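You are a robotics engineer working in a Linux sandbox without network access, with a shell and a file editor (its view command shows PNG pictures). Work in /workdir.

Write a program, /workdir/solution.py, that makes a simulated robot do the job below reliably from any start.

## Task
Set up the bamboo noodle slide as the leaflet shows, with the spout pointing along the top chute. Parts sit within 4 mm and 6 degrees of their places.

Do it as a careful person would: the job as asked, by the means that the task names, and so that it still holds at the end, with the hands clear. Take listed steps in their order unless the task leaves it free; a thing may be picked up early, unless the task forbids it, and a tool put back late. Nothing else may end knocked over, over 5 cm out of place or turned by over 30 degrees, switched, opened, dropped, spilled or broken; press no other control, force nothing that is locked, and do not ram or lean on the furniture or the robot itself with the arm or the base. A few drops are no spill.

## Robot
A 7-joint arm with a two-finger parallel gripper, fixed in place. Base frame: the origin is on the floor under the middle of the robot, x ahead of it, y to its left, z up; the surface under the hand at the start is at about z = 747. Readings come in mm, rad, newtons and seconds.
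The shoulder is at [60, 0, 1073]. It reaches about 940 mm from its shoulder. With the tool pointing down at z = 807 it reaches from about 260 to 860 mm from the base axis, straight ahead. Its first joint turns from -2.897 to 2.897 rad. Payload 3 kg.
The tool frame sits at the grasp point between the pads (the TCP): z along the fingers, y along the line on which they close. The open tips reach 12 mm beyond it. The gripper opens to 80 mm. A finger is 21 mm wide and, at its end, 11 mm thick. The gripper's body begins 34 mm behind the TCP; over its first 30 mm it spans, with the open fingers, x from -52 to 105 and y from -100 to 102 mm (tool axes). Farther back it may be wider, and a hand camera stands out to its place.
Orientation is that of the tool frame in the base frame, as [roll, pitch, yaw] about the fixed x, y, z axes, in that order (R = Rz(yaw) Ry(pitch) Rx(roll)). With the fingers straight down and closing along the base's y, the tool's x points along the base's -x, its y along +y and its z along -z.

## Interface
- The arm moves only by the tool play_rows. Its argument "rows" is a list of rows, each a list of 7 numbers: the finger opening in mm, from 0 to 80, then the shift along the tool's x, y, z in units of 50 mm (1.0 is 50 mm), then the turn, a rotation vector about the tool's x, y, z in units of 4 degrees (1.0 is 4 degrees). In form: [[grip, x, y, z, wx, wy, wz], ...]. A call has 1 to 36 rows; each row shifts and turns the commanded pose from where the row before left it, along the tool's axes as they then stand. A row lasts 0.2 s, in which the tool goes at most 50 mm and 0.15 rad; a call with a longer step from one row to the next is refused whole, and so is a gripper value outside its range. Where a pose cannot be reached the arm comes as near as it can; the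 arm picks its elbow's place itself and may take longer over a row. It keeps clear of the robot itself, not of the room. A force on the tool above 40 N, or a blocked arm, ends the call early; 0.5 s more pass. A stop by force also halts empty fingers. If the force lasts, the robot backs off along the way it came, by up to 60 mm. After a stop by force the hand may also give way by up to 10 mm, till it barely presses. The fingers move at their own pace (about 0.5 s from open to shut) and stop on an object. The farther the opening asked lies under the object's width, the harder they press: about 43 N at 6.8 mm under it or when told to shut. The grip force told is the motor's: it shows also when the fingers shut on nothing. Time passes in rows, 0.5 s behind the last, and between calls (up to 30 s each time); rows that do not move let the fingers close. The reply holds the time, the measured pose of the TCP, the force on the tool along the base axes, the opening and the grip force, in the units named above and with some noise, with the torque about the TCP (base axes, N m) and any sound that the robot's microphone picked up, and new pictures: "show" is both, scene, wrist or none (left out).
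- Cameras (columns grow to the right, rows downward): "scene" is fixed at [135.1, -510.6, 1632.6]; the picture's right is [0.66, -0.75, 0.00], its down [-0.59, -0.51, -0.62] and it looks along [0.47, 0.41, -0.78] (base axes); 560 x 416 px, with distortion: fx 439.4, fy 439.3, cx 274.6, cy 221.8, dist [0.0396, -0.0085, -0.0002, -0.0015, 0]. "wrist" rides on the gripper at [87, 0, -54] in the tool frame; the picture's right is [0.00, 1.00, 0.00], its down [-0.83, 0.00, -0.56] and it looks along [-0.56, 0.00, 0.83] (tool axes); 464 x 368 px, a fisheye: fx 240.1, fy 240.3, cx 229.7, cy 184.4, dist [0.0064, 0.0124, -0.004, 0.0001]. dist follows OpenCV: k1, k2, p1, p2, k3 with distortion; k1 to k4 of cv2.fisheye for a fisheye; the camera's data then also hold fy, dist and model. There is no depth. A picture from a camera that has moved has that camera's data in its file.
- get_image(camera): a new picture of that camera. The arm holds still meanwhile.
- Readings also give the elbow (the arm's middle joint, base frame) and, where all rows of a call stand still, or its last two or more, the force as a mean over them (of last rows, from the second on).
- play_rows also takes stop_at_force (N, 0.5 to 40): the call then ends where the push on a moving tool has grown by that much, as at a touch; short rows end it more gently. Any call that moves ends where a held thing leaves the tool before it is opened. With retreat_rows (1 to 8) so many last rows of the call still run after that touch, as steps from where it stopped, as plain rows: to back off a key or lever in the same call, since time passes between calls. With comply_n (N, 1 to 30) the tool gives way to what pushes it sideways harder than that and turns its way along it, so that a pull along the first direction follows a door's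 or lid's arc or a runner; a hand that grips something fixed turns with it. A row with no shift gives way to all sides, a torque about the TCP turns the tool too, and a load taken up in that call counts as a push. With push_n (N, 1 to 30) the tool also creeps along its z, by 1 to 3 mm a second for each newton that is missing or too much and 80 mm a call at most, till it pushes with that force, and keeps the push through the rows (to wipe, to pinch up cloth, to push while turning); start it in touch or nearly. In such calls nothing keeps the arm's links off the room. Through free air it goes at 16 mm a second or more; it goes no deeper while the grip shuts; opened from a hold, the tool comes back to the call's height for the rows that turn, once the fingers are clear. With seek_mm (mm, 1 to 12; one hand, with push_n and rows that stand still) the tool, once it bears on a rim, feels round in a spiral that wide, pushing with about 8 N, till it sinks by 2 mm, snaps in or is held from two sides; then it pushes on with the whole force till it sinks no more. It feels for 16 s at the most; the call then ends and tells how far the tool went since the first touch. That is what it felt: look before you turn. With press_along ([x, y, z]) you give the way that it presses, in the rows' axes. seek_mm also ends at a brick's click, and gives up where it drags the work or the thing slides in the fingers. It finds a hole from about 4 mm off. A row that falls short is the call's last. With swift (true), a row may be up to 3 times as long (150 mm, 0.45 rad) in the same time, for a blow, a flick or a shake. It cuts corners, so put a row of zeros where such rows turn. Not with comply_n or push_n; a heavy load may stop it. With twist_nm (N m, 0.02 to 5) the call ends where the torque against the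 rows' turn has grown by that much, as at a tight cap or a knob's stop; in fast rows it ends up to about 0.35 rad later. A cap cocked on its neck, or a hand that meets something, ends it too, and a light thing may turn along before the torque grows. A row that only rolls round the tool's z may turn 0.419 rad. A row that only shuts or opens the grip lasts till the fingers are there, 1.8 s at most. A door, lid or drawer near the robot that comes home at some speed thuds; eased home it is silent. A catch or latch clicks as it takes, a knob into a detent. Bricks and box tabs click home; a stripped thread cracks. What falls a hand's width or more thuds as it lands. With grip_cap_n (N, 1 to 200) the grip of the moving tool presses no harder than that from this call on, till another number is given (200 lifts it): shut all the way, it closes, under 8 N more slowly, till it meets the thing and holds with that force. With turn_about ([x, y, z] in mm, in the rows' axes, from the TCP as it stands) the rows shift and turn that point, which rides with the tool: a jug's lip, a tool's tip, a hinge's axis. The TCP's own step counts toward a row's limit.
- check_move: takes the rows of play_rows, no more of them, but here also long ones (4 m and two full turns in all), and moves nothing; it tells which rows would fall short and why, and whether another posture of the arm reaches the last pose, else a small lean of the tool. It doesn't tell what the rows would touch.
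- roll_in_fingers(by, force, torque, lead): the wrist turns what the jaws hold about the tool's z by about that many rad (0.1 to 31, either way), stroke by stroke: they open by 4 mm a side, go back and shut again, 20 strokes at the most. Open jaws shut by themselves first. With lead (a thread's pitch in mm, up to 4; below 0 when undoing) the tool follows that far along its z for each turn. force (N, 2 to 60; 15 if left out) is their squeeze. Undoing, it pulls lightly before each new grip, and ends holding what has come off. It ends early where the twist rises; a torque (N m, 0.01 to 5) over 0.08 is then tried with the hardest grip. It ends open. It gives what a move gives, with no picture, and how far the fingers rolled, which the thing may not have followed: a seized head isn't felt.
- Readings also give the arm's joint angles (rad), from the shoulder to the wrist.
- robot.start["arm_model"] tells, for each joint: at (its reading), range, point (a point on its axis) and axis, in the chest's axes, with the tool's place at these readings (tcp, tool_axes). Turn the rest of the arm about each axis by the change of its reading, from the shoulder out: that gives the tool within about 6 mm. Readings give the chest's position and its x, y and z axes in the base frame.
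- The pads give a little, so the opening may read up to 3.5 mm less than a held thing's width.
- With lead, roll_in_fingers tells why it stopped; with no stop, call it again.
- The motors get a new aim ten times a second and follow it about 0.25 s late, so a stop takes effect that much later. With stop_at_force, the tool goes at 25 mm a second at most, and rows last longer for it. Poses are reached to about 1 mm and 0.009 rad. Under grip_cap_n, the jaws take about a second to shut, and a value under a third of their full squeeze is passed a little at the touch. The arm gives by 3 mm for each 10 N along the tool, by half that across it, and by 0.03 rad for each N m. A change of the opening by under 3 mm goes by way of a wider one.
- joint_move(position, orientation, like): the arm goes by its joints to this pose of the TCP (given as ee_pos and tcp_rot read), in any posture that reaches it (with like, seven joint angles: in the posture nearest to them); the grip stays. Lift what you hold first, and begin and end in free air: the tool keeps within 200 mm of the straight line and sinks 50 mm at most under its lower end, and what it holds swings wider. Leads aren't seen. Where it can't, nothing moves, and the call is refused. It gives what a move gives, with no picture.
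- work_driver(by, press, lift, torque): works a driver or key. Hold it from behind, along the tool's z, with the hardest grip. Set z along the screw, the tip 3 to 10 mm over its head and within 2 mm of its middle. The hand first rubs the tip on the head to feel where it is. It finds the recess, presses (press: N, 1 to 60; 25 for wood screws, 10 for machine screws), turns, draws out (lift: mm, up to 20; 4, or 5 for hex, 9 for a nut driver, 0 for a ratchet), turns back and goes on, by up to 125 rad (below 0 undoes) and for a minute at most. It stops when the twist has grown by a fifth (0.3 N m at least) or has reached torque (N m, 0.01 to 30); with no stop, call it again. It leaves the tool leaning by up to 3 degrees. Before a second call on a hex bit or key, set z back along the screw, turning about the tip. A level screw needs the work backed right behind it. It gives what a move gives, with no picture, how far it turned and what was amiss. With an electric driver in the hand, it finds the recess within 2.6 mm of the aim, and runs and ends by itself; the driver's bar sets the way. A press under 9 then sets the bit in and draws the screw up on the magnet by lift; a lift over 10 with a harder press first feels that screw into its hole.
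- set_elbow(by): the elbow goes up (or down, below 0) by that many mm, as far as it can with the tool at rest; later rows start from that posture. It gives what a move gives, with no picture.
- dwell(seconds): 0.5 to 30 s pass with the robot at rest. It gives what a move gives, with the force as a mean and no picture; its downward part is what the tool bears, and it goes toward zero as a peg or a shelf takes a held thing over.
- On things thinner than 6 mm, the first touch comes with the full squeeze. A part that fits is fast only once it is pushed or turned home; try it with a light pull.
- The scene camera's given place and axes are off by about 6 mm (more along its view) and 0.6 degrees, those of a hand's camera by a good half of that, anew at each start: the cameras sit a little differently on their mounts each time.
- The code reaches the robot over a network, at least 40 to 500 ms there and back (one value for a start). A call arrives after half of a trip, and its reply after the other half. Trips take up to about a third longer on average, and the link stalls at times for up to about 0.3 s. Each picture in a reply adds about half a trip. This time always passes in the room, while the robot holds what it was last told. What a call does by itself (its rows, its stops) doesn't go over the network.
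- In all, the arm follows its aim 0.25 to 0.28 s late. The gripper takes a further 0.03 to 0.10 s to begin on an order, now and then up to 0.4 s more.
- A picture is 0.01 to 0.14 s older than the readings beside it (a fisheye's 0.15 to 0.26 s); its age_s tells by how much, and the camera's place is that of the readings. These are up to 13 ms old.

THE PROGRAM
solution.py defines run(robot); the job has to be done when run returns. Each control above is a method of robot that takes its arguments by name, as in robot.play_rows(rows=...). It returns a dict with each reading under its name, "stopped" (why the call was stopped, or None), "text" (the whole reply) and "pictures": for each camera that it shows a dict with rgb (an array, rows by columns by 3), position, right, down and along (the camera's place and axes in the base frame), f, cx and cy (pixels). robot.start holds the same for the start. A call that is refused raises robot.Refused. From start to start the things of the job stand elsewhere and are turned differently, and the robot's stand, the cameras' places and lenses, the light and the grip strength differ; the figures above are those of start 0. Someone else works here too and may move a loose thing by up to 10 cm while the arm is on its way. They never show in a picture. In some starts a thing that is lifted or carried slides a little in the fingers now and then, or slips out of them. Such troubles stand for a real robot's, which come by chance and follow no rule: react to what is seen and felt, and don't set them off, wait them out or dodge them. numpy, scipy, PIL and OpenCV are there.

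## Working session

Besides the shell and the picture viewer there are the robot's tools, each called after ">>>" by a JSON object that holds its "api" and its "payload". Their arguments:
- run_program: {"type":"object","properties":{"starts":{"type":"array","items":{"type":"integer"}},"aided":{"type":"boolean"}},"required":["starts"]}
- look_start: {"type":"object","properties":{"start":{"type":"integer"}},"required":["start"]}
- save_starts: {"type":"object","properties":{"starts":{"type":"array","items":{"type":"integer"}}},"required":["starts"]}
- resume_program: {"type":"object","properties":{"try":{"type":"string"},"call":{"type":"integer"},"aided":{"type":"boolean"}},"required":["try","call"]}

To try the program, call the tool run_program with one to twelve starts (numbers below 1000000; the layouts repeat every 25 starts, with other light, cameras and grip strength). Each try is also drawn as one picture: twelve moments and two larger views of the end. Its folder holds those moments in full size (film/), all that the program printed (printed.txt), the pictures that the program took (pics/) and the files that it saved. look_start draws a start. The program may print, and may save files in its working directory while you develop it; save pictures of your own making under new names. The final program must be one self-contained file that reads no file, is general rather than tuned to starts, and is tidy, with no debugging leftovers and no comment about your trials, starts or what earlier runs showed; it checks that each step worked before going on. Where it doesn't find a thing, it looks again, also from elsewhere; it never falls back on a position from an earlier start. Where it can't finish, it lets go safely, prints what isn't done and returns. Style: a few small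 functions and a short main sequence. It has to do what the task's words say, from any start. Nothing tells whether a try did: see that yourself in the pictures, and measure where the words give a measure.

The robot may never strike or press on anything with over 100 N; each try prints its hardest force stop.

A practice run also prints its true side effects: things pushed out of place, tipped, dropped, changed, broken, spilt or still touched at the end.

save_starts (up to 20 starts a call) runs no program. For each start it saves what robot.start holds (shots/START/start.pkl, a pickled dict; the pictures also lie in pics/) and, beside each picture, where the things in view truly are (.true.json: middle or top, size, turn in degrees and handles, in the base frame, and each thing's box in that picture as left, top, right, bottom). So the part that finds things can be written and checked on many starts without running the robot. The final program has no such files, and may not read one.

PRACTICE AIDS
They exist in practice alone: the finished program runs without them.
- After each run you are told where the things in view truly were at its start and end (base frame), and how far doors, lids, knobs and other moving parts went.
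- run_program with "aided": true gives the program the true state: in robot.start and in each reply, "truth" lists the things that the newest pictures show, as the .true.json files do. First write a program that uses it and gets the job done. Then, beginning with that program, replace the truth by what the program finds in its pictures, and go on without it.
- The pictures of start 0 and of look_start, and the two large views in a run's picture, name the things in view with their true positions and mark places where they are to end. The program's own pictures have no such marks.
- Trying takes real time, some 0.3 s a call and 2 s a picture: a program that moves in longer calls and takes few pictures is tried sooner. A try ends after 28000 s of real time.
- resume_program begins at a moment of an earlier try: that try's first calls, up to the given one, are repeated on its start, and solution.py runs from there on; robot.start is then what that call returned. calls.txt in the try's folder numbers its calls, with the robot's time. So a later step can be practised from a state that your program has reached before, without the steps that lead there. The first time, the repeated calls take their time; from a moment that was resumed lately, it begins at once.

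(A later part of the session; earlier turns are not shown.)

```bash
cd /workdir; cat src/a_model.py src/b_view.py
```

```text
"""Sets up the bamboo noodle slide in the leaflet's order.

Parts are found by fitting their outlines to the hand camera's pictures. Each is gripped where the
hand has room, measured in the fingers, fed into its place by touch and looked at again.
Lengths are in mm, angles in rad, and a pose is a 4 x 4 matrix in the base frame.
"""
from collections import Counter, namedtuple
from contextlib import suppress
from dataclasses import dataclass
from functools import cache
from itertools import chain as one_after_another, islice, product

import cv2
import numpy as np
from numpy.linalg import inv, norm
from scipy.spatial import KDTree
from scipy.spatial.transform import Rotation

# ---------------------------------------------------------------- geometry

UP = np.array([0.0, 0.0, 1.0])
DEG = np.pi / 180


def pose(at=(0, 0, 0), yaw=0.0, pitch=0.0, roll=0.0):
    T = np.eye(4)
    T[:3, :3] = Rotation.from_euler("xyz", [roll, pitch, yaw]).as_matrix()
    T[:3, 3] = at
    return T


def twist(six):
    """The pose made of a shift and a rotation vector."""
    T = pose(six[:3])
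    T[:3, :3] = Rotation.from_rotvec(six[3:]).as_matrix()
    return T


def untwist(T):
    return np.r_[T[:3, 3], Rotation.from_matrix(T[:3, :3]).as_rotvec()]


def shifted(T, by):
    out = T.copy()
    out[..., :3, 3] += by
    return out


def apply(T, points):
    return np.asarray(points, float) @ T[:3, :3].T + T[:3, 3]


def unit(v):
    return v / (norm(v, axis=-1, keepdims=True) + 1e-9)


def heading(T):
    return np.arctan2(T[1, 0], T[0, 0])


def wrap(angle):
    return (angle + np.pi) % (2 * np.pi) - np.pi


def dot(a, b):
    return (a * b).sum(axis=-1)


def angle_between(a, b):
    return np.arccos(np.clip(dot(unit(a), unit(b)), -1, 1))


def spaced(lo, hi, step):
    """Middles of equal cells that fill a range."""
    n = max(1, round((hi - lo) / step))
    return lo + (np.arange(n) + 0.5) * (hi - lo) / n


# A solid is a box, cut down to the space between two cylinders about its own z axis.
Solid = namedtuple("Solid", "T lo hi outer inner wall cap")
NO_LIMIT = 1e4


def box(lo, hi, colour=None, T=np.eye(4)):
    return Solid(T, np.array(lo, float), np.array(hi, float), NO_LIMIT, 0.0, colour, colour)


def tube(outer, inner, z0, z1, wall=None, cap=None, T=np.eye(4), cut=NO_LIMIT):
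    lo, hi = [-min(cut, outer), -outer, z0], [outer, outer, z1]
    return Solid(T, np.array(lo, float), np.array(hi, float), outer, inner, wall, cap)


def placed(solids, T):
    return [s._replace(T=T @ s.T) for s in solids]


def distance(solids, points):
    """Distance of each point from the nearest solid, below zero inside one."""
    best = np.full(len(points), np.inf)
    for s in solids:
        p = s.T[:3, :3].T @ (points - s.T[:3, 3]).T
        d = np.maximum(s.lo[:, None] - p, p - s.hi[:, None])
        if s.outer < NO_LIMIT:
            r = np.hypot(p[0], p[1])
            d[0] = np.maximum(d[0], np.maximum(r - s.outer, s.inner - r) if s.inner else r - s.outer)
            d[1] = -NO_LIMIT
        best = np.minimum(best, norm(np.maximum(d, 0), axis=0) + np.minimum(d.max(axis=0), 0))
    return best


def hidden(solids, eye, points):
    """Which points have a solid between them and the eye."""
    length = norm(points - eye, axis=1)
    rays = (points - eye) / length[:, None]
    covered = np.zeros(len(points), bool)
    for s in solids:
        o, d = (eye - s.T[:3, 3]) @ s.T[:3, :3], s.T[:3, :3].T @ rays.T + 1e-9
        a, b = (s.lo - o)[:, None] / d, (s.hi - o)[:, None] / d
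        t0, t1 = np.maximum(np.minimum(a, b).max(axis=0), 0), np.minimum(np.maximum(a, b).min(axis=0), length - 1)
        if (t1 <= t0).all():
            continue
        flat = d[0] ** 2 + d[1] ** 2
        middle = -(o[:2] @ d[:2]) / flat
        miss = o[:2] @ o[:2] - flat * middle ** 2
        halves = [np.sqrt(np.maximum(r * r - miss, 0) / flat) for r in (s.outer - 0.4, s.inner)]
        chords = [np.maximum(np.minimum(t1, middle + h) - np.maximum(t0, middle - h), 0) for h in halves]
        covered |= chords[0] - chords[1] > 0.5
    return covered


# ---------------------------------------------------------------- the things

# Colours as log(green / red), log(blue / green), both taken against the board's, with their
# spreads, and whether such a face may also end where it gets darker, or lighter.
PINE, CREAM, GREEN, STRAW, CEDAR, PEG, PAPER, GLOSS, WALNUT = range(9)
COLOURS = np.array([[0.00, 0.00, 0.11, 0.16, 1, 0],
                    [0.05, -0.06, 0.10, 0.20, 1, 0],
                    [0.25, -0.58, 0.15, 0.32, 0, 0],
                    [-0.06, -0.30, 0.08, 0.17, 1, 0],
                    [-0.18, -0.12, 0.14, 0.18, 1, 0],
                    [-0.07, -0.08, 0.11, 0.20, 1, 0],
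                    [0.09, 0.16, 0.07, 0.12, 1, 0],
                    [0.27, -0.38, 0.14, 0.45, 1, 1],
                    [-0.15, -0.03, 0.08, 0.14, 1, 1]])


def ring_rows(radius, z, inward, normal, colour, step, centre=(0, 0)):
    """Outline rows along a circle; the two directions are given as (outward, upward) parts."""
    a = spaced(0, 2 * np.pi, min(step / radius, 0.4))
    out = np.c_[np.cos(a), np.sin(a), 0 * a]
    return np.c_[out * radius + [*centre, z], out * inward[0] + UP * inward[1],
                 out * normal[0] + UP * normal[1], 0 * a + colour]


def face_rows(s, axis, side, step):
    """Outline rows along the four borders of one face of a box."""
    rows, axes, ends = [], np.eye(3), {-1: s.lo, 1: s.hi}
    for across, end in product({0, 1, 2} - {axis}, (-1, 1)):
        along = 3 - axis - across
        for t in spaced(s.lo[along], s.hi[along], step):
            p = axes[axis] * ends[side] + axes[across] * ends[end] + axes[along] * t
            rows.append(np.r_[p, -end * axes[across], side * axes[axis], s.cap])
    return np.array(rows)


def outline(s, step):
    """A solid's sharp borders: point, direction into the face, the face's normal, its colour."""
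    rows = [np.zeros((0, 10))]
    if s.outer == NO_LIMIT and s.cap is not None:
        rows.append(face_rows(s, 2, 1, step))
    elif s.outer < NO_LIMIT:
        for z, side in ((s.lo[2], -1), (s.hi[2], 1)):
            if s.wall is not None:
                rows.append(ring_rows(s.outer, z, (0, -side), (1, 0), s.wall, step))
            for radius, way in ((s.outer, -1), (s.inner, 1)):
                if radius and s.cap is not None:
                    rows.append(ring_rows(radius, z, (way, 0), (0, side), s.cap, step))
    return turned_rows(s.T, np.vstack(rows))


def turned_rows(T, rows):
    R = T[:3, :3].T
    return np.hstack([apply(T, rows[:, :3]), rows[:, 3:6] @ R, rows[:, 6:9] @ R, rows[:, 9:]])


def flanks(s, eye, step):
    """Outline rows along the two lines where a round wall turns away from the eye."""
    e = apply(inv(s.T), eye)
    away = norm(e[:2])
    if s.wall is None or away - s.outer < 0.2 * max(e[2] - s.hi[2], s.lo[2] - e[2], 1):
        return np.zeros((0, 10))
    zs = spaced(s.lo[2], s.hi[2], step)
    side = np.repeat([-1, 1], len(zs))
    a = np.arctan2(e[1], e[0]) + side * np.arccos(s.outer / away)
    x, y, o = np.cos(a), np.sin(a), 0 * a
    rows = np.transpose([x * s.outer, y * s.outer, np.tile(zs, 2), -x, -y, o, side * y, -side * x, o, o + s.wall])
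    return turned_rows(s.T, rows)


def skin(s, step):
    """Points spread over a solid's outside."""
    lines = [np.linspace(a, b, int((b - a) / step) + 2) for a, b in zip(s.lo, s.hi)]
    if s.outer == NO_LIMIT:
        p = np.array(list(product(*lines)))
        return apply(s.T, p[((p == s.lo) | (p == s.hi)).any(axis=1)])
    a = np.linspace(0, 2 * np.pi, 4 * int(s.outer * 1.6 / step + 2), endpoint=False)
    rings = [(s.outer, z) for z in lines[2]] + [(s.inner, s.hi[2])] * bool(s.inner)
    p = np.vstack([np.c_[r * np.cos(a), r * np.sin(a), 0 * a + z] for r, z in rings])
    return apply(s.T, p[p[:, 0] >= s.lo[0] - 1e-6])


class Shape:
    """A kind of thing. Its origin is the middle of its foot and its z points up."""

    def __init__(self, name, solids, step=3.0, coarse=7.0, extra=()):
        self.name, self.solids, self.step = name, solids, step
        rows = np.vstack([outline(s, step) for s in solids] + list(extra))
        self.rows = rows[distance(solids, rows[:, :3] + 0.5 * rows[:, 3:6] + 0.5 * rows[:, 6:9]) > 0]
        self.points = np.vstack([skin(s, coarse) for s in solids])
        self.height = self.points[:, 2].max()
        self.middle = UP * self.height / 2
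        self.size = norm(self.points - self.middle, axis=1).max()


TABLE_Z, BOARD_THICK, BOARD_BEVEL = 747.0, 26.0, 1.4
POST_RADIUS, PEG_LENGTH = 13.0, 12.0
CHUTE_SLOPE, CHUTE_RIM = 3.45 * DEG, 52.5


def post_shape(name, height):
    shoulder = height - PEG_LENGTH
    node = np.arange(35, shoulder, 46)[-1]
    solids = [tube(POST_RADIUS, 0, 0, shoulder, GREEN, GLOSS),
              tube(5, 0, shoulder, height - 1, PEG), tube(4.4, 0, shoulder, height, None, PEG)]
    return Shape(name + " post", solids,
                 extra=[ring_rows(13.6, node + 0.7 * side, (0, side), (1, 0), GLOSS, 3) for side in (-1, 1)])


def cup_shape(name, height, *more):
    return Shape(name, [tube(24, 20, 0, height, GREEN, CREAM), tube(22, 0, -0.55, 5), *more])


def chute_shape(name, length, feet, cut=4):
    """Water runs along x, from the closed end to the open one."""
    end, rim = length / 2, pose((1.4, 0, CHUTE_RIM), pitch=CHUTE_SLOPE)
    axis, closed_end = rim @ pose(-UP * cut, pitch=90 * DEG), pose(apply(rim, (-end, 0, 0)) - UP * cut, pitch=90 * DEG)
    arcs = [(axis, ring_rows(20, end, (0, -1), (-1, 0), CREAM, 3)),
            (axis, ring_rows(24, end, (-1, 0), (0, 1), CREAM, 3)),
            (closed_end, ring_rows(24.5, 0, (-1, 0), (0, -1), CREAM, 3))]
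    solids = [tube(24, 20, -end + 2, end, T=axis, cut=cut), tube(20, 0, -end + 3, -end + 7, T=axis, cut=cut),
              box((-end, -24, -1), (end, -20, 0), CREAM, rim), box((-end, 20, -1), (end, 24, 0), CREAM, rim),
              box((-end + 3, -20, -1), (-end + 7, 20, 0), CREAM, rim)]
    solids += [box((x - 14, -25, 0), (x + 14, 25, 30 - x * CHUTE_SLOPE)) for x in (-feet, feet)]
    return Shape(name, solids, step=4.0, extra=[turned_rows(T, rows[rows[:, 0] > 0]) for T, rows in arcs])


TUB = Shape("tub", [tube(52, 47.2, 0, 50, None, CEDAR), tube(50, 0, 0, 6)])
SIEVE = Shape("sieve", [tube(56, 52, 28, 42, STRAW, STRAW), tube(44, 38, 14, 28), tube(37, 0, 0, 14)])
CUP = cup_shape("dipping cup", 55)
SPOUT_CUP = cup_shape("spout cup", 78, tube(5, 0, 24, 62, STRAW, STRAW, pose(UP * 32.5, pitch=97 * DEG)))
SHORTEST, SHORT, TALL, TALLEST = POSTS = [
    post_shape(*kind) for kind in (("shortest", 70), ("short", 116), ("tall", 162), ("tallest", 212))]
LONG_CHUTE, SHORT_CHUTE = CHUTES = chute_shape("long chute", 270, 60), chute_shape("short chute", 170, 40)
TURN_MATTERS = (*CHUTES, SPOUT_CUP)

TABLE = Shape("table", [box((-600, -350, -1), (600, 350, 0), WALNUT)], step=15.0, coarse=100.0)
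HOLES = ([(-125, -55, 53), (-20, 3, 25), (60, 3, 25)]
         + [(x, y, 13.5) for x, y in ((-20, -70), (100, -70), (145, -15), (145, 65), (60, 75), (-60, 75), (-170, 75))])
BOARD = Shape("board", [box((-200, -120, 0), (200, 120, BOARD_THICK - BOARD_BEVEL), PINE)], step=8.0, coarse=10.0,
              extra=[ring_rows(r, BOARD_THICK - BOARD_BEVEL, (1, 0), (0, 1), PINE, 5.0, (x, y)) for x, y, r in HOLES])
HOLDER, HOLDER_FLOOR = Shape("holder", [box((-195, -24, 0), (195, 24, 20))], coarse=10.0), 4.0
HOLDER_SLOTS = [pose((x, 0, HOLDER_FLOOR)) for x in range(-168, 169, 56)]
LEAFLET_LEAN, LEAFLET_SLANT = 28 * DEG, 297.0
LEAFLET = Shape("leaflet", [box((-210, 0, -2), (210, LEAFLET_SLANT, 0), PAPER, pose(roll=90 * DEG - LEAFLET_LEAN))],
                step=8.0, coarse=12.0)


def fingers(opening):
    """The two fingers in the tool frame, thicker towards their roots."""
    parts = []
    for side, (z0, z1, thick) in product((-1, 1), ((0, 12, 12), (-12, 0, 17), (-23, -12, 22), (-34, -23, 27))):
        y0, y1 = sorted((side * opening / 2, side * (opening / 2 + thick)))
        parts.append(box((-10.5, y0, z0), (10.5, y1, z1)))
    return parts


PALM_SEEN = box((-23, -102, -55), (23, 102, -36))
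HAND = [box((-23, -102, -55), (23, 102, -34)), box((-32, -102, -105), (32, 102, -55)), box((-53, -18, -92), (-20, 18, -45)),
        box((72, -14, -80), (108, 14, -40)), box((20, -6, -105), (90, 6, -60)),
        box((-44, -92, -150), (44, 92, -105)), tube(52, 0, -290, -105)]

# The leaflet's steps: the part, its place on the board, its height over the sockets' floor and its turn.
SOCKET_FLOOR = 8.0
STEPS = [(shape, pose((x, y, SOCKET_FLOOR + z), turn * DEG)) for shape, x, y, z, turn in (
    (TUB, -125, -55, 0, 0), (SIEVE, -125, -55, 22, 0), (CUP, -20, 3, 0, 0), (CUP, 60, 3, 0, 0),
    (SHORTEST, -20, -70, 0, 0), (SHORTEST, 100, -70, 0, 0), (SHORT, 145, -15, 0, 0), (SHORT, 145, 65, 0, 0),
    (TALL, 60, 75, 0, 0), (TALL, -60, 75, 0, 0), (TALLEST, -170, 75, 0, 0),
    (LONG_CHUTE, 40, -70, 58, 180), (SHORT_CHUTE, 145, 25, 104, -90), (LONG_CHUTE, 0, 75, 150, 0),
    (SPOUT_CUP, -170, 75, 200, 0))]


# ---------------------------------------------------------------- pictures

@dataclass(eq=False)
class Thing:
    shape: Shape
    T: np.ndarray
    moves: int = 0
    failed_holds: tuple = ()

    def solids(self):
        return placed(self.shape.solids, self.T)

    def points(self):
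        return apply(self.T, self.shape.points)

    def middle(self):
        return apply(self.T, self.shape.middle)


class Camera:
    """What is learnt about one camera: the error of its mount and the board's colour in it."""

    def __init__(self):
        self.mount, self.tint = np.eye(4), np.array([-0.11, -0.25], np.float32)


def tool_pose(reading):
    roll, pitch, yaw = reading["tcp_rot"]
    return pose(reading["ee_pos"], yaw, pitch, roll)


class View:
    """One picture, with the hand as it stood then."""

    def __init__(self, reading, name, camera):
        self.lens, self.camera, self.tool = reading["pictures"][name], camera, tool_pose(reading)
        self.given = pose(self.lens["position"])
        self.given[:3, :3] = Rotation.from_matrix(
            np.transpose([self.lens[k] for k in ("right", "down", "along")])).as_matrix()
        self.rgb = cv2.GaussianBlur(self.lens["rgb"].astype(np.float32), (0, 0), 0.6)
        self.fisheye = self.lens["model"] == "fisheye"
        self.hand = placed(fingers(reading["gripper_width"]) + ([PALM_SEEN] if self.fisheye else HAND), self.tool)

    @property
    def T(self):
        return self.given @ self.camera.mount

    def project(self, points):
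        T, lens, k = self.T, self.lens, self.lens["dist"]
        x, y, z = np.moveaxis((points - T[:3, 3]) @ T[:3, :3], -1, 0)
        if self.fisheye:
            r = np.hypot(x, y) + 1e-9
            a = np.arctan2(r, z)
            scale = a * np.polyval([k[3], k[2], k[1], k[0], 1], a * a) / r
            u, v = x * scale, y * scale
        else:
            x, y = (np.clip(c / np.maximum(z, 1), -1.2, 1.2) for c in (x, y))
            r = x * x + y * y
            scale = np.polyval([k[4], k[1], k[0], 1], r) + 2 * (k[2] * y + k[3] * x)
            u, v = x * scale + k[3] * r, y * scale + k[2] * r
        return np.stack([u * lens["f"] + lens["cx"], v * lens["fy"] + lens["cy"]], -1)

    def inside(self, uv):
        half = np.array(self.rgb.shape[1::-1]) / 2
        framed = (np.abs(uv - half) < half - 4).all(axis=-1)
        return framed & (norm(uv - half, axis=-1) < 245) if self.fisheye else framed

    def sees(self, points, solids=()):
        seen = self.inside(self.project(points))
        seen[seen] = ~hidden([*self.hand, *solids], self.T[:3, 3], points[seen])
        return seen

    def sample(self, uv):
        """Colours at a two-dimensional array of picture points."""
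        return cv2.remap(self.rgb, uv.astype(np.float32), None, cv2.INTER_LINEAR, borderMode=cv2.BORDER_REPLICATE)

    def likeness(self, rgb, colour):
        """How well colours suit the given kind, from 0 to 1. A burnt-out channel may be brighter than it reads."""
        c = COLOURS[colour]
        off = chroma(rgb) - self.camera.tint - c[..., :2]
        off = (off - np.clip(off, 0, 0.22 * (rgb[..., :2] > 245))) / c[..., 2:4]
        return np.exp(-0.5 * (off ** 2).sum(axis=-1) ** 2 / 2)


def chroma(rgb):
    return np.diff(np.log(rgb + 4), axis=-1)


def visible_rows(thing, view, solids):
    eye = view.T[:3, 3]
    round_walls = [s for s in thing.solids() if s.outer < NO_LIMIT]
    rows = turned_rows(thing.T, thing.shape.rows)
    sights = eye - rows[:, :3]
    rows = rows[dot(unit(sights), rows[:, 6:9]) > np.clip(norm(sights, axis=1) / 1200, 0.07, 0.2)]
    rows = np.vstack([rows] + [flanks(s, eye, thing.shape.step) for s in round_walls])
    return rows[view.sees(rows[:, :3], thing.solids() + solids)]


def find_edges(view, rows, reach):
    """Looks across the outline for each row's edge, up to reach (mm) away.

    Gives how far off it lies (px), how clear it is, and how that offset follows the point (px / mm).
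    """
    p, inward, colour = rows[:, :3], rows[:, 3:6], rows[:, 9].astype(int)[:, None]
    uv = view.project(p)
    slopes = np.stack([view.project(p + 0.1 * e) - uv for e in np.eye(3)], -1) / 0.1
    across = unit(np.einsum("nij,nj->ni", slopes, np.cross(inward, rows[:, 6:9]))[:, ::-1] * [1, -1])
    follow = np.einsum("ni,nij->nj", across, slopes)
    outward = -np.sign((follow * inward).sum(axis=1))[:, None]
    across, follow = across * outward, follow * outward
    spread = np.clip(reach * norm(follow, axis=1), 1.5, 30)[:, None]
    steps = np.arange(-np.ceil(spread.max()) - 2.5, np.ceil(spread.max()) + 2.6, 0.5)
    line = view.sample(uv[:, None] + across[:, None] * steps[:, None])
    change = norm(line[:, 4:-2] - line[:, 2:-4], axis=2)
    before, peak, after = change[:, :-2], change[:, 1:-1], change[:, 2:]
    own, other, steps = line[:, 1:-7], line[:, 7:-1], steps[4:-4]
    light, dark = own.mean(axis=2) + 10, other.mean(axis=2) + 10
    shade = np.maximum(COLOURS[colour, 4] * (1 - dark / light), COLOURS[colour, 5] * (1 - light / dark))
    differs = np.maximum(1 - view.likeness(other, colour), np.minimum(8 * shade, 1))
    clear = np.tanh(12 * peak / (light + dark + 60)) * view.likeness(own, colour) * differs
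    clear *= (peak >= before) & (peak > after) & (np.abs(steps) <= spread)
    pick = np.arange(len(p)), (clear * np.exp(-(steps / spread) ** 2)).argmax(axis=1)
    fine = 0.25 * (after - before)[pick] / np.maximum((2 * peak - before - after)[pick], 1e-6)
    return steps[pick[1]] + np.clip(fine, -0.25, 0.25), clear[pick], follow


def edge_terms(thing, view, solids, reach):
    """The outline's points, their offsets, weights and slopes, and how well each is borne out."""
    rows = visible_rows(thing, view, solids)
    if not len(rows):
        return rows, np.zeros(0), np.zeros(0), np.zeros((0, 3)), np.zeros(0)
    offset, clear, follow = find_edges(view, rows, reach)
    slack = np.maximum(0.4 * reach * norm(follow, axis=1), 0.6)
    weight = clear / (1 + (offset / slack) ** 2)
    near = np.abs(offset) < np.maximum(1.2, 0.9 * norm(follow, axis=1))
    return rows, offset, weight, follow, near * np.minimum(2 * clear, 1)


def slopes_about(T, rows, follow):
    """How the offsets follow a twist of the frame T."""
    R = T[:3, :3]
    return np.c_[follow @ R, np.cross(rows[:, :3] - T[:3, 3], follow) @ R]


def solids_near(things, spot, radius):
    return [s for t in things if norm(t.middle() - spot) < radius + t.shape.size for s in t.solids()]


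def support(thing, rows, borne):
    """The share of an outline that the pictures bear out; each colour counts, and each end of a chute."""
    own = turned_rows(inv(thing.T), rows)
    across = np.abs(np.cross(own[:, 3:6], own[:, 6:9])[:, 0]) < 0.5
    kinds = np.where(across & (thing.shape in CHUTES), np.sign(own[:, 0]) - 2, rows[:, 9])
    shares = [borne[kinds == kind].mean() + 0.02 for kind in np.unique(kinds)]
    weights = [np.sqrt((kinds == kind).sum()) * (3 if kind < 0 else 1) for kind in np.unique(kinds)]
    return float(np.exp(np.average(np.log(shares), weights=weights))) if len(rows) >= 12 else 0.0


ON_TABLE = np.array([30, 30, 0.01, 1e-4, 1e-4, 0.5])
UPRIGHT = np.array([3, 3, 1, 1e-4, 1e-4, 0.5])
STANDING = np.array([5, 5, 1, 0.004, 0.004, 0.02])
IN_HAND = np.array([2, 1.5, 2, 0.008, 0.02, 0.008])
LEANING = np.array([3, 3, 2, 0.03, 0.03, 0.1])
ANYHOW = np.array([30, 30, 5, 0.1, 0.1, 0.5])
Fit = namedtuple("Fit", "thing support count merit")
NO_FIT = Fit(None, 0.0, 0, 0.0)


def fit(thing, views, others=(), play=ON_TABLE, reaches=(8, 5, 3, 2, 1), pivot=None):
    """Moves a thing onto its edges. Play is how far it may be off along and about the pivot's axes."""
    pivot = pose(thing.middle()) if pivot is None else pivot
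    solids, grip, state = solids_near(others, thing.middle(), 200), inv(pivot) @ thing.T, np.zeros(6)
    for reach in (*reaches, reaches[-1]):
        frame = pivot @ twist(state)
        guess = Thing(thing.shape, frame @ grip)
        rows, offset, weight, follow, borne = map(
            np.concatenate, zip(*[edge_terms(guess, v, solids, reach) for v in views]))
        J = slopes_about(frame, rows, follow)
        step = np.linalg.solve(J.T * weight @ J + np.diag(play ** -2.0), J.T * weight @ offset - state / play ** 2)
        state = untwist(twist(state) @ twist(step))
    share = support(guess, rows, borne)
    return Fit(Thing(thing.shape, pivot @ twist(state) @ grip), share, len(rows), share * borne.sum())


def best_of(fits):
    return max(fits, key=lambda f: f.merit, default=NO_FIT)


def calibrate(board, views, others=(), reaches=(10, 7, 4, 2, 1.5, 1, 1), board_play=ON_TABLE):
    """Finds the board's place and the error of one camera's mount together."""
    camera, solids = views[0].camera, [s for t in others for s in t.solids()]
    play = np.r_[board_play, 3, 3, 3, 0.01, 0.01, 0.01]
    for reach in reaches:
        H = np.diag(play ** -2.0)
        g = -np.r_[np.zeros(6), untwist(camera.mount)] / play ** 2
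        for view in views:
            rows, offset, weight, follow, _ = edge_terms(board, view, solids, reach)
            J = np.c_[slopes_about(board.T, rows, follow), -slopes_about(view.T, rows, follow)]
            H, g = H + J.T * weight @ J, g + J.T * weight @ offset
        step = np.linalg.solve(H, g)
        board.T, camera.mount = board.T @ twist(step[:6]), camera.mount @ twist(step[6:])


def learn_tint(board, views):
    spots = apply(board.T, [(x, y, BOARD_THICK) for x in range(-120, 121, 20) for y in (42, 103)])
    colours = np.vstack([v.sample(v.project(spots)[None])[0][v.sees(spots)] for v in views])
    colours = colours[colours[:, 0] < 235]
    if len(colours) > 10:
        views[0].camera.tint = np.median(chroma(colours), axis=0)
```

```bash
cd /workdir; cat src/c_find.py src/d_plan.py
```

```text
# ---------------------------------------------------------------- finding things

CELL = 2.5


class Chart:
    """The pictures laid over a patch of the table, as colour borders at any height above it."""

    def __init__(self, views, T, half_x, half_y):
        self.views, self.T, self.layers, self.looks, self.found = views, T, {}, {}, {}
        xs, ys = np.arange(-half_x, half_x, CELL), np.arange(-half_y, half_y, CELL)
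        self.cells = np.dstack([*np.meshgrid(xs, ys), np.zeros((len(ys), len(xs)))])
        self.masks = [self.free_pixels(view) for view in views]

    @staticmethod
    def free_pixels(view):
        mask = view.inside(np.dstack(np.meshgrid(*map(np.arange, view.rgb.shape[1::-1])))).astype(np.uint8)
        for s in view.hand:
            for u, v in view.project(skin(s, 3)).astype(int).tolist():
                cv2.circle(mask, (u, v), 7 if view.fisheye else 3, 0, -1)
        return mask

    def look(self, index, colour):
        if (index, colour) not in self.looks:
            view = self.views[index]
            like, light = view.likeness(view.rgb, colour), view.rgb.mean(axis=2) + 10
            if COLOURS[colour, 4] > COLOURS[colour, 5]:
                like = like * np.clip(light / cv2.GaussianBlur(light, (0, 0), 9) - 0.4, 0, 1.2)
            self.looks[index, colour] = like.astype(np.float32)
        return self.looks[index, colour]

    def borders(self, height, colour):
        """The way in which a colour sets in at each cell, as an x and a y part."""
        if (height, colour) not in self.layers:
            total, count = 0, 0.5
            coarse = apply(self.T, self.cells + UP * height)[::2, ::2]
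            for i, view in enumerate(self.views):
                uv = cv2.pyrUp(view.project(coarse).astype(np.float32), dstsize=self.cells.shape[1::-1])
                seen = cv2.remap(self.masks[i], uv, None, cv2.INTER_NEAREST)
                dy, dx = np.gradient(cv2.remap(self.look(i, colour), uv, None, cv2.INTER_LINEAR))
                total, count = total + seen * np.array([dx, dy]) / (np.hypot(dx, dy) + 0.15), count + seen
            self.layers[height, colour] = [np.pad(part, 130).astype(np.float32) for part in total / count]
        return self.layers[height, colour]

    def scores(self, rows):
        h, w = self.cells.shape[:2]
        total = np.zeros((h, w), np.float32)
        for x, y, z, dx, dy, *_, colour in rows.tolist():
            i, j = 130 + round(y / CELL), 130 + round(x / CELL)
            for part, way in zip(self.borders(5 * round(z / 5), int(colour)), (dx, dy)):
                cv2.scaleAdd(part[i:i + h, j:j + w], way, total, total)
        return total / max(len(rows), 1)

    def guesses(self, shape, rest, yaw_step, number):
        """The likeliest poses of a shape that lies as the rest pose says."""
        key = shape, rest.tobytes()
        if key not in self.found:
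            self.found[key] = self.peaks(shape, rest, yaw_step)
        return self.found[key][:number]

    def peaks(self, shape, rest, yaw_step):
        eye = np.array([1.0, 0, 3000])
        solids = placed(shape.solids, rest)
        rows = np.vstack([turned_rows(rest, shape.rows)] + [flanks(s, eye, shape.step) for s in solids])
        rows = rows[(rows[:, 8] > 0.3) & (rows[:, 2] < 230) & ~hidden(solids, eye, rows[:, :3])]
        rows = rows[np.linspace(0, len(rows) - 1, min(len(rows), 120)).astype(int)]
        best, best_yaw = np.full(self.cells.shape[:2], -1, np.float32), np.zeros(self.cells.shape[:2])
        for yaw in np.arange(0, 360, yaw_step) * DEG:
            score = self.scores(turned_rows(pose(yaw=yaw), rows))
            best_yaw[score > best] = yaw
            best = np.maximum(best, score)
        peaks = np.argwhere((best == cv2.dilate(best, np.ones((9, 9)))) & (best > 0.4 * best.max()))
        peaks = sorted(map(tuple, peaks), key=lambda cell: -best[cell])[:40]
        return [Thing(shape, self.T @ pose(self.cells[cell], best_yaw[cell]) @ rest) for cell in peaks]


def find_board(view, around, half):
    chart = Chart([view], pose((*around, TABLE_Z)), *half)
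    fits = [fit(guess, [view], reaches=(12, 8, 5, 3)) for guess in chart.guesses(BOARD, np.eye(4), 3, 5)]
    return max(fits, key=lambda f: f.support, default=NO_FIT)


def best_views(thing, views, others, number=3):
    """The pictures that show most of a thing, and from nearest."""
    solids = solids_near(others, thing.middle(), 200)
    points = thing.points()[::max(1, len(thing.shape.points) // 40)]
    return sorted(views, key=lambda v: -v.sees(points, solids).mean() / norm(v.T[:3, 3] - thing.middle()))[:number]


def lies(part):
    return part.T[2, 2] < 0.7


def lookalikes(thing):
    """Poses, in its own frame, in which a thing can be mistaken for itself."""
    shape, flips = thing.shape, [np.eye(4)]
    if shape in CHUTES:
        return [pose((x, 0, 0), yaw) for x in (-14, -7, 0, 7, 14) for yaw in (0, np.pi)]
    if shape in (TUB, SIEVE):
        return [pose((x, y, 0)) for x, y in product((-5, 0, 5), repeat=2)]
    if lies(thing):
        flips.append(pose(UP * shape.height, roll=np.pi))
    if shape is SPOUT_CUP:
        return [T @ pose(yaw=yaw) for T in flips for yaw in np.arange(0, 360, 12) * DEG]
    return [pose(UP * z) @ T for T in flips for z in ((-12, -6, 0, 6, 12) if lies(thing) else [0])]


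def settle(thing, views, others, play):
    """The best fit near a rough pose."""
    trials = [fit(Thing(thing.shape, thing.T @ T), views, others, play, (4, 2)) for T in lookalikes(thing)]
    return fit(best_of(trials).thing, views, others, play, (3, 2, 1))


def overlaps(thing, others):
    """Whether a thing would share its space with one of the others."""
    points, near = thing.points()[::2], [t for t in others if norm(t.middle() - thing.middle()) < 400]
    return any((distance(t.solids(), points) < (-3 if t.shape is BOARD else 1)).mean() > 0.03 for t in near)


def floats(thing, others):
    points = thing.points()
    return points[:, 2].min() > TABLE_Z + 6 and distance(solids_near(others, thing.middle(), 150), points).min() > 5


def search(chart, shape, others, rests, play=ON_TABLE):
    """The likeliest thing of a shape that lies as one of the rest poses says and isn't one of the others."""
    guesses = []
    for rest in rests:
        yaw_step = 360 if rest[2, 2] ** 2 > 0.999 and shape not in (LEAFLET, *CHUTES) else min(500 / shape.size, 12)
        guesses += islice((g for g in chart.guesses(shape, rest, yaw_step, 40) if not overlaps(g, others)), 4)
    fits = [fit(g, best_views(g, chart.views, others), others, play, (8, 5, 3, 2)) for g in guesses]
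    fits = [f for f in fits if not overlaps(f.thing, others) and not floats(f.thing, others)]
    fits = sorted(fits, key=lambda f: -f.merit)[:2 + len(rests) // 6]
    return best_of(settle(f.thing, best_views(f.thing, chart.views, others), others, play) for f in fits)


# ---------------------------------------------------------------- where the hand can go

SHOULDER = np.array([60.0, 0.0, 1073.0])
UPPER_ARM, FOREARM, WRIST_BEHIND, WRIST_ASIDE = 326.6, 392.8, 214.0, 88.0
WRIST_AND_FOREARM = [tube(66, 0, -140, 65, T=pose(roll=90 * DEG)), box((-300, -70, -66), (0, 140, 66))]
DOWNWARD = np.diag([-1.0, 1, -1, 1])
AMPLE, OVER_LOW_THINGS = 30.0, TABLE_Z + 92


def hand_pose(at, yaw=0.0, lean=0.0, roll=0.0):
    """Fingers down and leaning towards the yaw's direction, with the camera on the opposite side."""
    return pose(at, yaw, -lean, roll) @ DOWNWARD


Posture = namedtuple("Posture", "stretch swivel roll wrist")


def posture(Ts):
    """For tool poses, with the elbow up: the arm's stretch, the forearm's swivel, the hand's roll, the wrist's pose."""
    x, y, z, tcp = np.moveaxis(np.asarray(Ts)[..., :3, :], -1, 0)
    wrist = behind = tcp - WRIST_BEHIND * z - SHOULDER
    for _ in range(4):
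        stretch = norm(wrist, axis=-1, keepdims=True)
        bend = np.arccos(np.minimum(1, (stretch ** 2 + FOREARM ** 2 - UPPER_ARM ** 2) / (2 * stretch * FOREARM)))
        rise, ahead = np.arcsin(wrist[..., 2:] / stretch) - bend, unit(wrist * [1, 1, 0])
        forearm, above = np.cos(rise) * ahead + np.sin(rise) * UP, np.cos(rise) * UP - np.sin(rise) * ahead
        out = unit(forearm - dot(forearm, z)[..., None] * z)
        wrist = behind - WRIST_ASIDE * out
    left, frames = np.cross(out, z), np.array(Ts)
    frames[..., :3, :] = np.stack([forearm, left, np.cross(forearm, left), wrist + SHOULDER], -1)
    roll = wrap(np.arctan2(dot(out, y), -dot(out, x)) + 45 * DEG) - 45 * DEG
    return Posture(norm(wrist, axis=-1), angle_between(frames[..., :3, 2], above), roll, frames)


def ease(Ts):
    """Room left to the arm's nearest limit, in degrees or the like."""
    stretch, swivel, roll, wrist = posture(Ts)
    bend = angle_between(wrist[..., :3, 0], np.asarray(Ts)[..., :3, 2])
    return np.min([(719 - stretch) * 1.5, stretch - 250, 75 - swivel / DEG, 158 - abs(roll / DEG + 45), 2 * bend / DEG], axis=0)


def corners_of(solids):
    return np.vstack([apply(s.T, list(product(*zip(s.lo, s.hi)))) for s in solids])


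def over_table(points, Ts):
    """For each pose, the height over the table of the lowest of the points that ride with it."""
    return (Ts[:, 2, :3] @ points.T).min(axis=1) + Ts[:, 2, 3] - TABLE_Z


def room(solids, points, Ts):
    """For each tool pose, the gap from solids that ride with the tool to the table and a cloud of points."""
    corners = corners_of(solids)
    lo, hi, near = corners.min(axis=0)[:, None] - AMPLE, corners.max(axis=0)[:, None] + AMPLE, []
    for T in Ts:
        p = T[:3, :3].T @ (points - T[:3, 3]).T
        near.append(p.T[((p > lo) & (p < hi)).all(axis=0)])
    gaps = np.split(distance(solids, np.vstack(near)), np.cumsum([len(p) for p in near])[:-1])
    return np.minimum([d.min(initial=AMPLE) for d in gaps], over_table(corners, np.array(Ts)))


def forearm_room(Ts, points):
    return room(WRIST_AND_FOREARM, points[points[:, 2] > OVER_LOW_THINGS - 20], posture(Ts).wrist)


def hand_room(Ts, opening, points):
    """The fingers, which the camera sees, may pass closer than the hand; the forearm needs more room."""
    return np.min([3 * room(fingers(opening), points, Ts) + 2, room(HAND, points, Ts), forearm_room(Ts, points)], axis=0)


def shadows(things):
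    """Points under the parts that stand on posts: nothing can be reached there from above."""
    raised = [t.points()[::3] for t in things if t.T[2, 3] > TABLE_Z + 50 and not lies(t)]
    return np.vstack([np.zeros((0, 3))] + [p - UP * down for p in raised for down in range(25, 200, 25)])


def cloud(things):
    points = np.vstack([t.points() for t in things] + [shadows(things)])
    return points[points[:, 2] > TABLE_Z - 5]


def polar(T):
    """Distance, bearing, height, and the hand's three angles with its turn counted as the wrist does."""
    x, y, z = T[:3, 3]
    roll, pitch, yaw = Rotation.from_matrix((T @ DOWNWARD)[:3, :3]).as_euler("xyz")
    bearing, wrist = np.arctan2(y, x), posture(T).roll
    return np.array([np.hypot(x, y), bearing, z, wrap(yaw - bearing + wrist) - wrist, -pitch, roll])


def from_polar(c):
    return hand_pose((c[0] * np.cos(c[1]), c[0] * np.sin(c[1]), c[2]), c[1] + c[3], c[4], c[5])


def sweep(stops, step=35.0):
    """Poses through polar places, each within one row of the last."""
    poses = []
    for a, b in zip(stops, stops[1:]):
        d = b - a
        n = int(max(norm([d[0], d[1] * max(a[0], b[0]), d[2]]) / step, (abs(d[1] + d[3]) + norm(d[4:])) / 0.13)) + 1
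        poses += [from_polar(a + d * (i + 1) / n) for i in range(n)]
    return poses


def raised(c, height):
    """A polar place lifted to a height, or as near to it as the arm gets."""
    places = [np.r_[c[:2], z, c[3:]] for z in np.linspace(c[2], max(height, c[2]), 12)]
    return places[int(np.cumprod(ease([from_polar(p) for p in places[1:]]) > 6).sum())]


def margin(extent, points):
    """How far inside the table's outline the outermost of the points lies."""
    return min(cv2.pointPolygonTest(extent, p, True) for p in points[:, :2].tolist())


def swings_out(extent, poses):
    """By how much a way comes nearer to the table's edge than is safe, or than its ends are."""
    spots = np.array(poses)[:, :3, 3]
    return 0 if extent is None else max(0, min(margin(extent, spots[[0, -1]]) - 10, 120) - margin(extent, spots))


def route(start, goal, solids, points, extent=None):
    """A way up and across to above the goal that keeps the solids clear and, given its outline, over the table."""
    a, b, ways = polar(start), polar(goal), []
    hang = max(T[2, 3] - apply(T, corners_of(solids))[:, 2].min() for T in (start, goal))
    lowest = max(min(a[2], b[2]), OVER_LOW_THINGS + hang)
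    for height, drawn_in in product(np.arange(lowest, 1300, 25), (None, 740, 670, 600)):
        stops = [raised(c, height) for c in (a, b)]
        if drawn_in:
            stops[1:1] = [np.r_[min(c[0], drawn_in), c[1], max(height, c[2]), c[3], 0, 0] for c in stops]
        across = sweep(stops, 15)
        gap = ease(across).min() > 3 and min(room(solids, points, across).min(), forearm_room(across, points).min())
        if gap > 5:
            ways.append((min(gap, 22) - swings_out(extent, across) / 5, [a, *stops]))
            if ways[-1][0] == 22:
                break
    return sweep(max(ways, key=lambda way: way[0])[1]) if ways else None


# A hold is the tool's pose in a part's frame, with the jaws' opening on the way in and the part's width.
Hold = namedtuple("Hold", "T opening width cost")
Stand = namedtuple("Stand", "merit gap tool")
NO_STAND = Stand(-np.inf, -99, None)
Plan = namedtuple("Plan", "part target hold pick place gap")
LEANS = np.array([0, 12, -12, 24, -24, 33, -33, 40, -40, 47, -47]) * DEG
RIGHTING_LEANS = np.array([36, 40, 44, 48, 54]) * DEG
CROSSWISE_LEANS = np.array([0, 14, -14, 26, -26]) * DEG
FREE_SPINS = np.arange(0, 360, 10) * DEG
SPUN = np.array([pose(yaw=yaw) for yaw in FREE_SPINS])
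IN_SIGHT = 90.0  # how far behind the fingers the camera sees a held chute's end


def chute_grips(shape, rough):
    """Across the trough; rough grips, far out or tilted sideways between the feet, only do to set it down."""
    end, feet = shape.points[:, 0].max(), shape.solids[-1].hi[0] - 14
    ways = [(x, 0) for x in (0, -25, 25, -50, 50, -72, 72) if abs(x) < end - 40 or rough]
    if rough:
        ways += product((0, -feet - 30, feet + 30), np.array([14, -14, 25, -25]) * DEG)
    return [(pose((x, 0, CHUTE_RIM - 3 - x * CHUTE_SLOPE), yaw, roll=tilt) @ pose(-UP * 9 * abs(tilt)), 48,
             abs(x) / 10 + 25 * abs(tilt) + 10 * (end + x * np.cos(yaw) > IN_SIGHT and not rough))
            for (x, tilt), yaw in product(ways, (0, np.pi))]


def grips(shape, rough):
    """Where a standing part can be gripped, as (frame, width, cost); the jaws close along the frame's y."""
    top = shape.height
    if shape in (TUB, SIEVE):
        return [(pose((0, 49.6, 46) if shape is TUB else (0, 54, 45), yaw), 5, 0) for yaw in (0, np.pi)]
    if shape in CHUTES:
        return chute_grips(shape, rough)
    if shape in POSTS:
        return [(pose(UP * (top - 25)), 26, 0), (pose(UP * (top - 17)), 26, 3)]
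    yaws = FREE_SPINS[::2] if shape is SPOUT_CUP else [np.pi]
    return [(pose(UP * (top - 10), yaw), 48, 6 * (np.cos(yaw) > 0.4)) for yaw in yaws]


def fallen_grips(shape):
    """Grips on a fallen post or cup with their leans: aslant at an end to right it, or crosswise to fetch it."""
    top, width = shape.height, 2 * shape.solids[0].outer
    if shape in POSTS:
        ends, off_axis = [pose(UP * (top - 22))], 6.5
    else:
        ends, off_axis = [pose(UP * (top - 10)), pose(UP * 10, pitch=np.pi)], 2
    ways = [(T @ pose(yaw=yaw) @ pose((-off_axis, 0, 0)), RIGHTING_LEANS, 0)
            for T, yaw in product(ends, FREE_SPINS[::3] if shape is SPOUT_CUP else [0])]
    ways += [(pose(UP * z, yaw, -90 * DEG) @ pose(UP * 4, turn), CROSSWISE_LEANS, 4 + abs(z - top / 2) / 15)
             for z, turn in product(spaced(4, top - 12 * (shape in POSTS) - 4, 22), (0, np.pi))
             for yaw in (FREE_SPINS[::3] if shape is SPOUT_CUP else [0])]
    return [((T, width, cost), lean) for T, leans, cost in ways for lean in leans]


def can_roll(shape):
    return shape in (*POSTS, CUP, SPOUT_CUP)


@cache
def holds(shape, fallen, rough):
    """The ways to hold a part, but for turns that leave the part as it is."""
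    ways, found = fallen_grips(shape) if fallen else product(grips(shape, rough), LEANS), []
    for ((frame, width, cost), lean), (spare, extra) in product(ways, ((22, 0), (10, 3))):
        T = frame @ hand_pose((0, 0, 0), 0, lean)
        own = apply(inv(T), shape.points)
        if distance(HAND, own).min() > 5 and not (fallen and distance(fingers(width + spare), own).min() < 1):
            found.append(Hold(T, width + spare, width, cost + extra + 14 * min(lean ** 2, 0.7)))
    return found


@cache
def hand_corners(opening):
    return corners_of(fingers(opening) + HAND)


def tools_for(T, shape, hold):
    """The tool poses for a hold on a part at T that point downward and stay above the table."""
    tools = T @ (SPUN[:1] if shape in TURN_MATTERS else SPUN) @ hold.T
    return tools[(tools[:, 2, 2] < -0.55) & (over_table(hand_corners(hold.opening), tools) > 0)]


def best_stand(T, shape, hold, points, lift):
    """The roomiest tool pose for a hold on a part at T; its merit is 0 at best."""
    tools = tools_for(T, shape, hold)
    slack = np.minimum(ease(tools), ease(shifted(tools, UP * lift))) if len(tools) else np.zeros(0)
    tools, slack = tools[slack > 14], slack[slack > 14]
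    if not len(tools):
        return NO_STAND
    gaps = hand_room(tools, hold.opening, points)
    merits = -np.maximum(18 - gaps, 0) ** 2 / 12 - 8 * np.exp(-slack / 20) - 0.3 * abs(posture(tools).roll)
    best = merits.argmax()
    return Stand(merits[best], gaps[best], tools[best]) if gaps[best] > 0 else NO_STAND


def lift_height(T, others):
    """How far a part at T has to rise to pass over its neighbours."""
    points = cloud([t for t in others if t.shape is not LEAFLET])
    return max(60, points[norm(points[:, :2] - T[:2, 3], axis=1) < 130, 2].max(initial=0) + 15 - T[2, 3])


def covered(T, shape, others):
    return distance(placed(shape.solids, T), shadows(others)).min(initial=1) < -1


def stands(T, shape, every, others):
    """Gives a function from a hold's number to its best stand on a part at T."""
    if covered(T, shape, others):
        return lambda i: NO_STAND
    points, lift = cloud(others), lift_height(T, others)
    near = points[norm(points[:, :2] - T[:2, 3], axis=1) < 330 + (points[:, 2] - TABLE_Z)]
    return cache(lambda i: best_stand(T, shape, every[i], near, lift))


def planner(part, others, rough=False):
    """Gives a function from a target to the best plan for taking a part there; with none, the gap is below zero."""
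    every = [hold._replace(cost=hold.cost + 4 * sum(np.allclose(hold.T, T) for T in part.failed_holds))
             for hold in holds(part.shape, lies(part) and can_roll(part.shape), rough)]
    every = sorted((hold for hold in every if len(tools_for(part.T, part.shape, hold))), key=lambda hold: hold.cost)
    pick = stands(part.T, part.shape, every, others)

    def plan(target):
        place, best, top = stands(target, part.shape, every, others), Plan(part, target, None, None, None, -99), -np.inf
        for i, hold in enumerate(every):
            if -hold.cost > top and len(tools_for(target, part.shape, hold)) and pick(i).merit - hold.cost > top:
                merit = pick(i).merit + place(i).merit - hold.cost
                if merit > top:
                    top, gap = merit, min(pick(i).gap, place(i).gap)
                    best = Plan(part, target, hold, pick(i).tool, place(i).tool, gap)
        return best

    return plan
```

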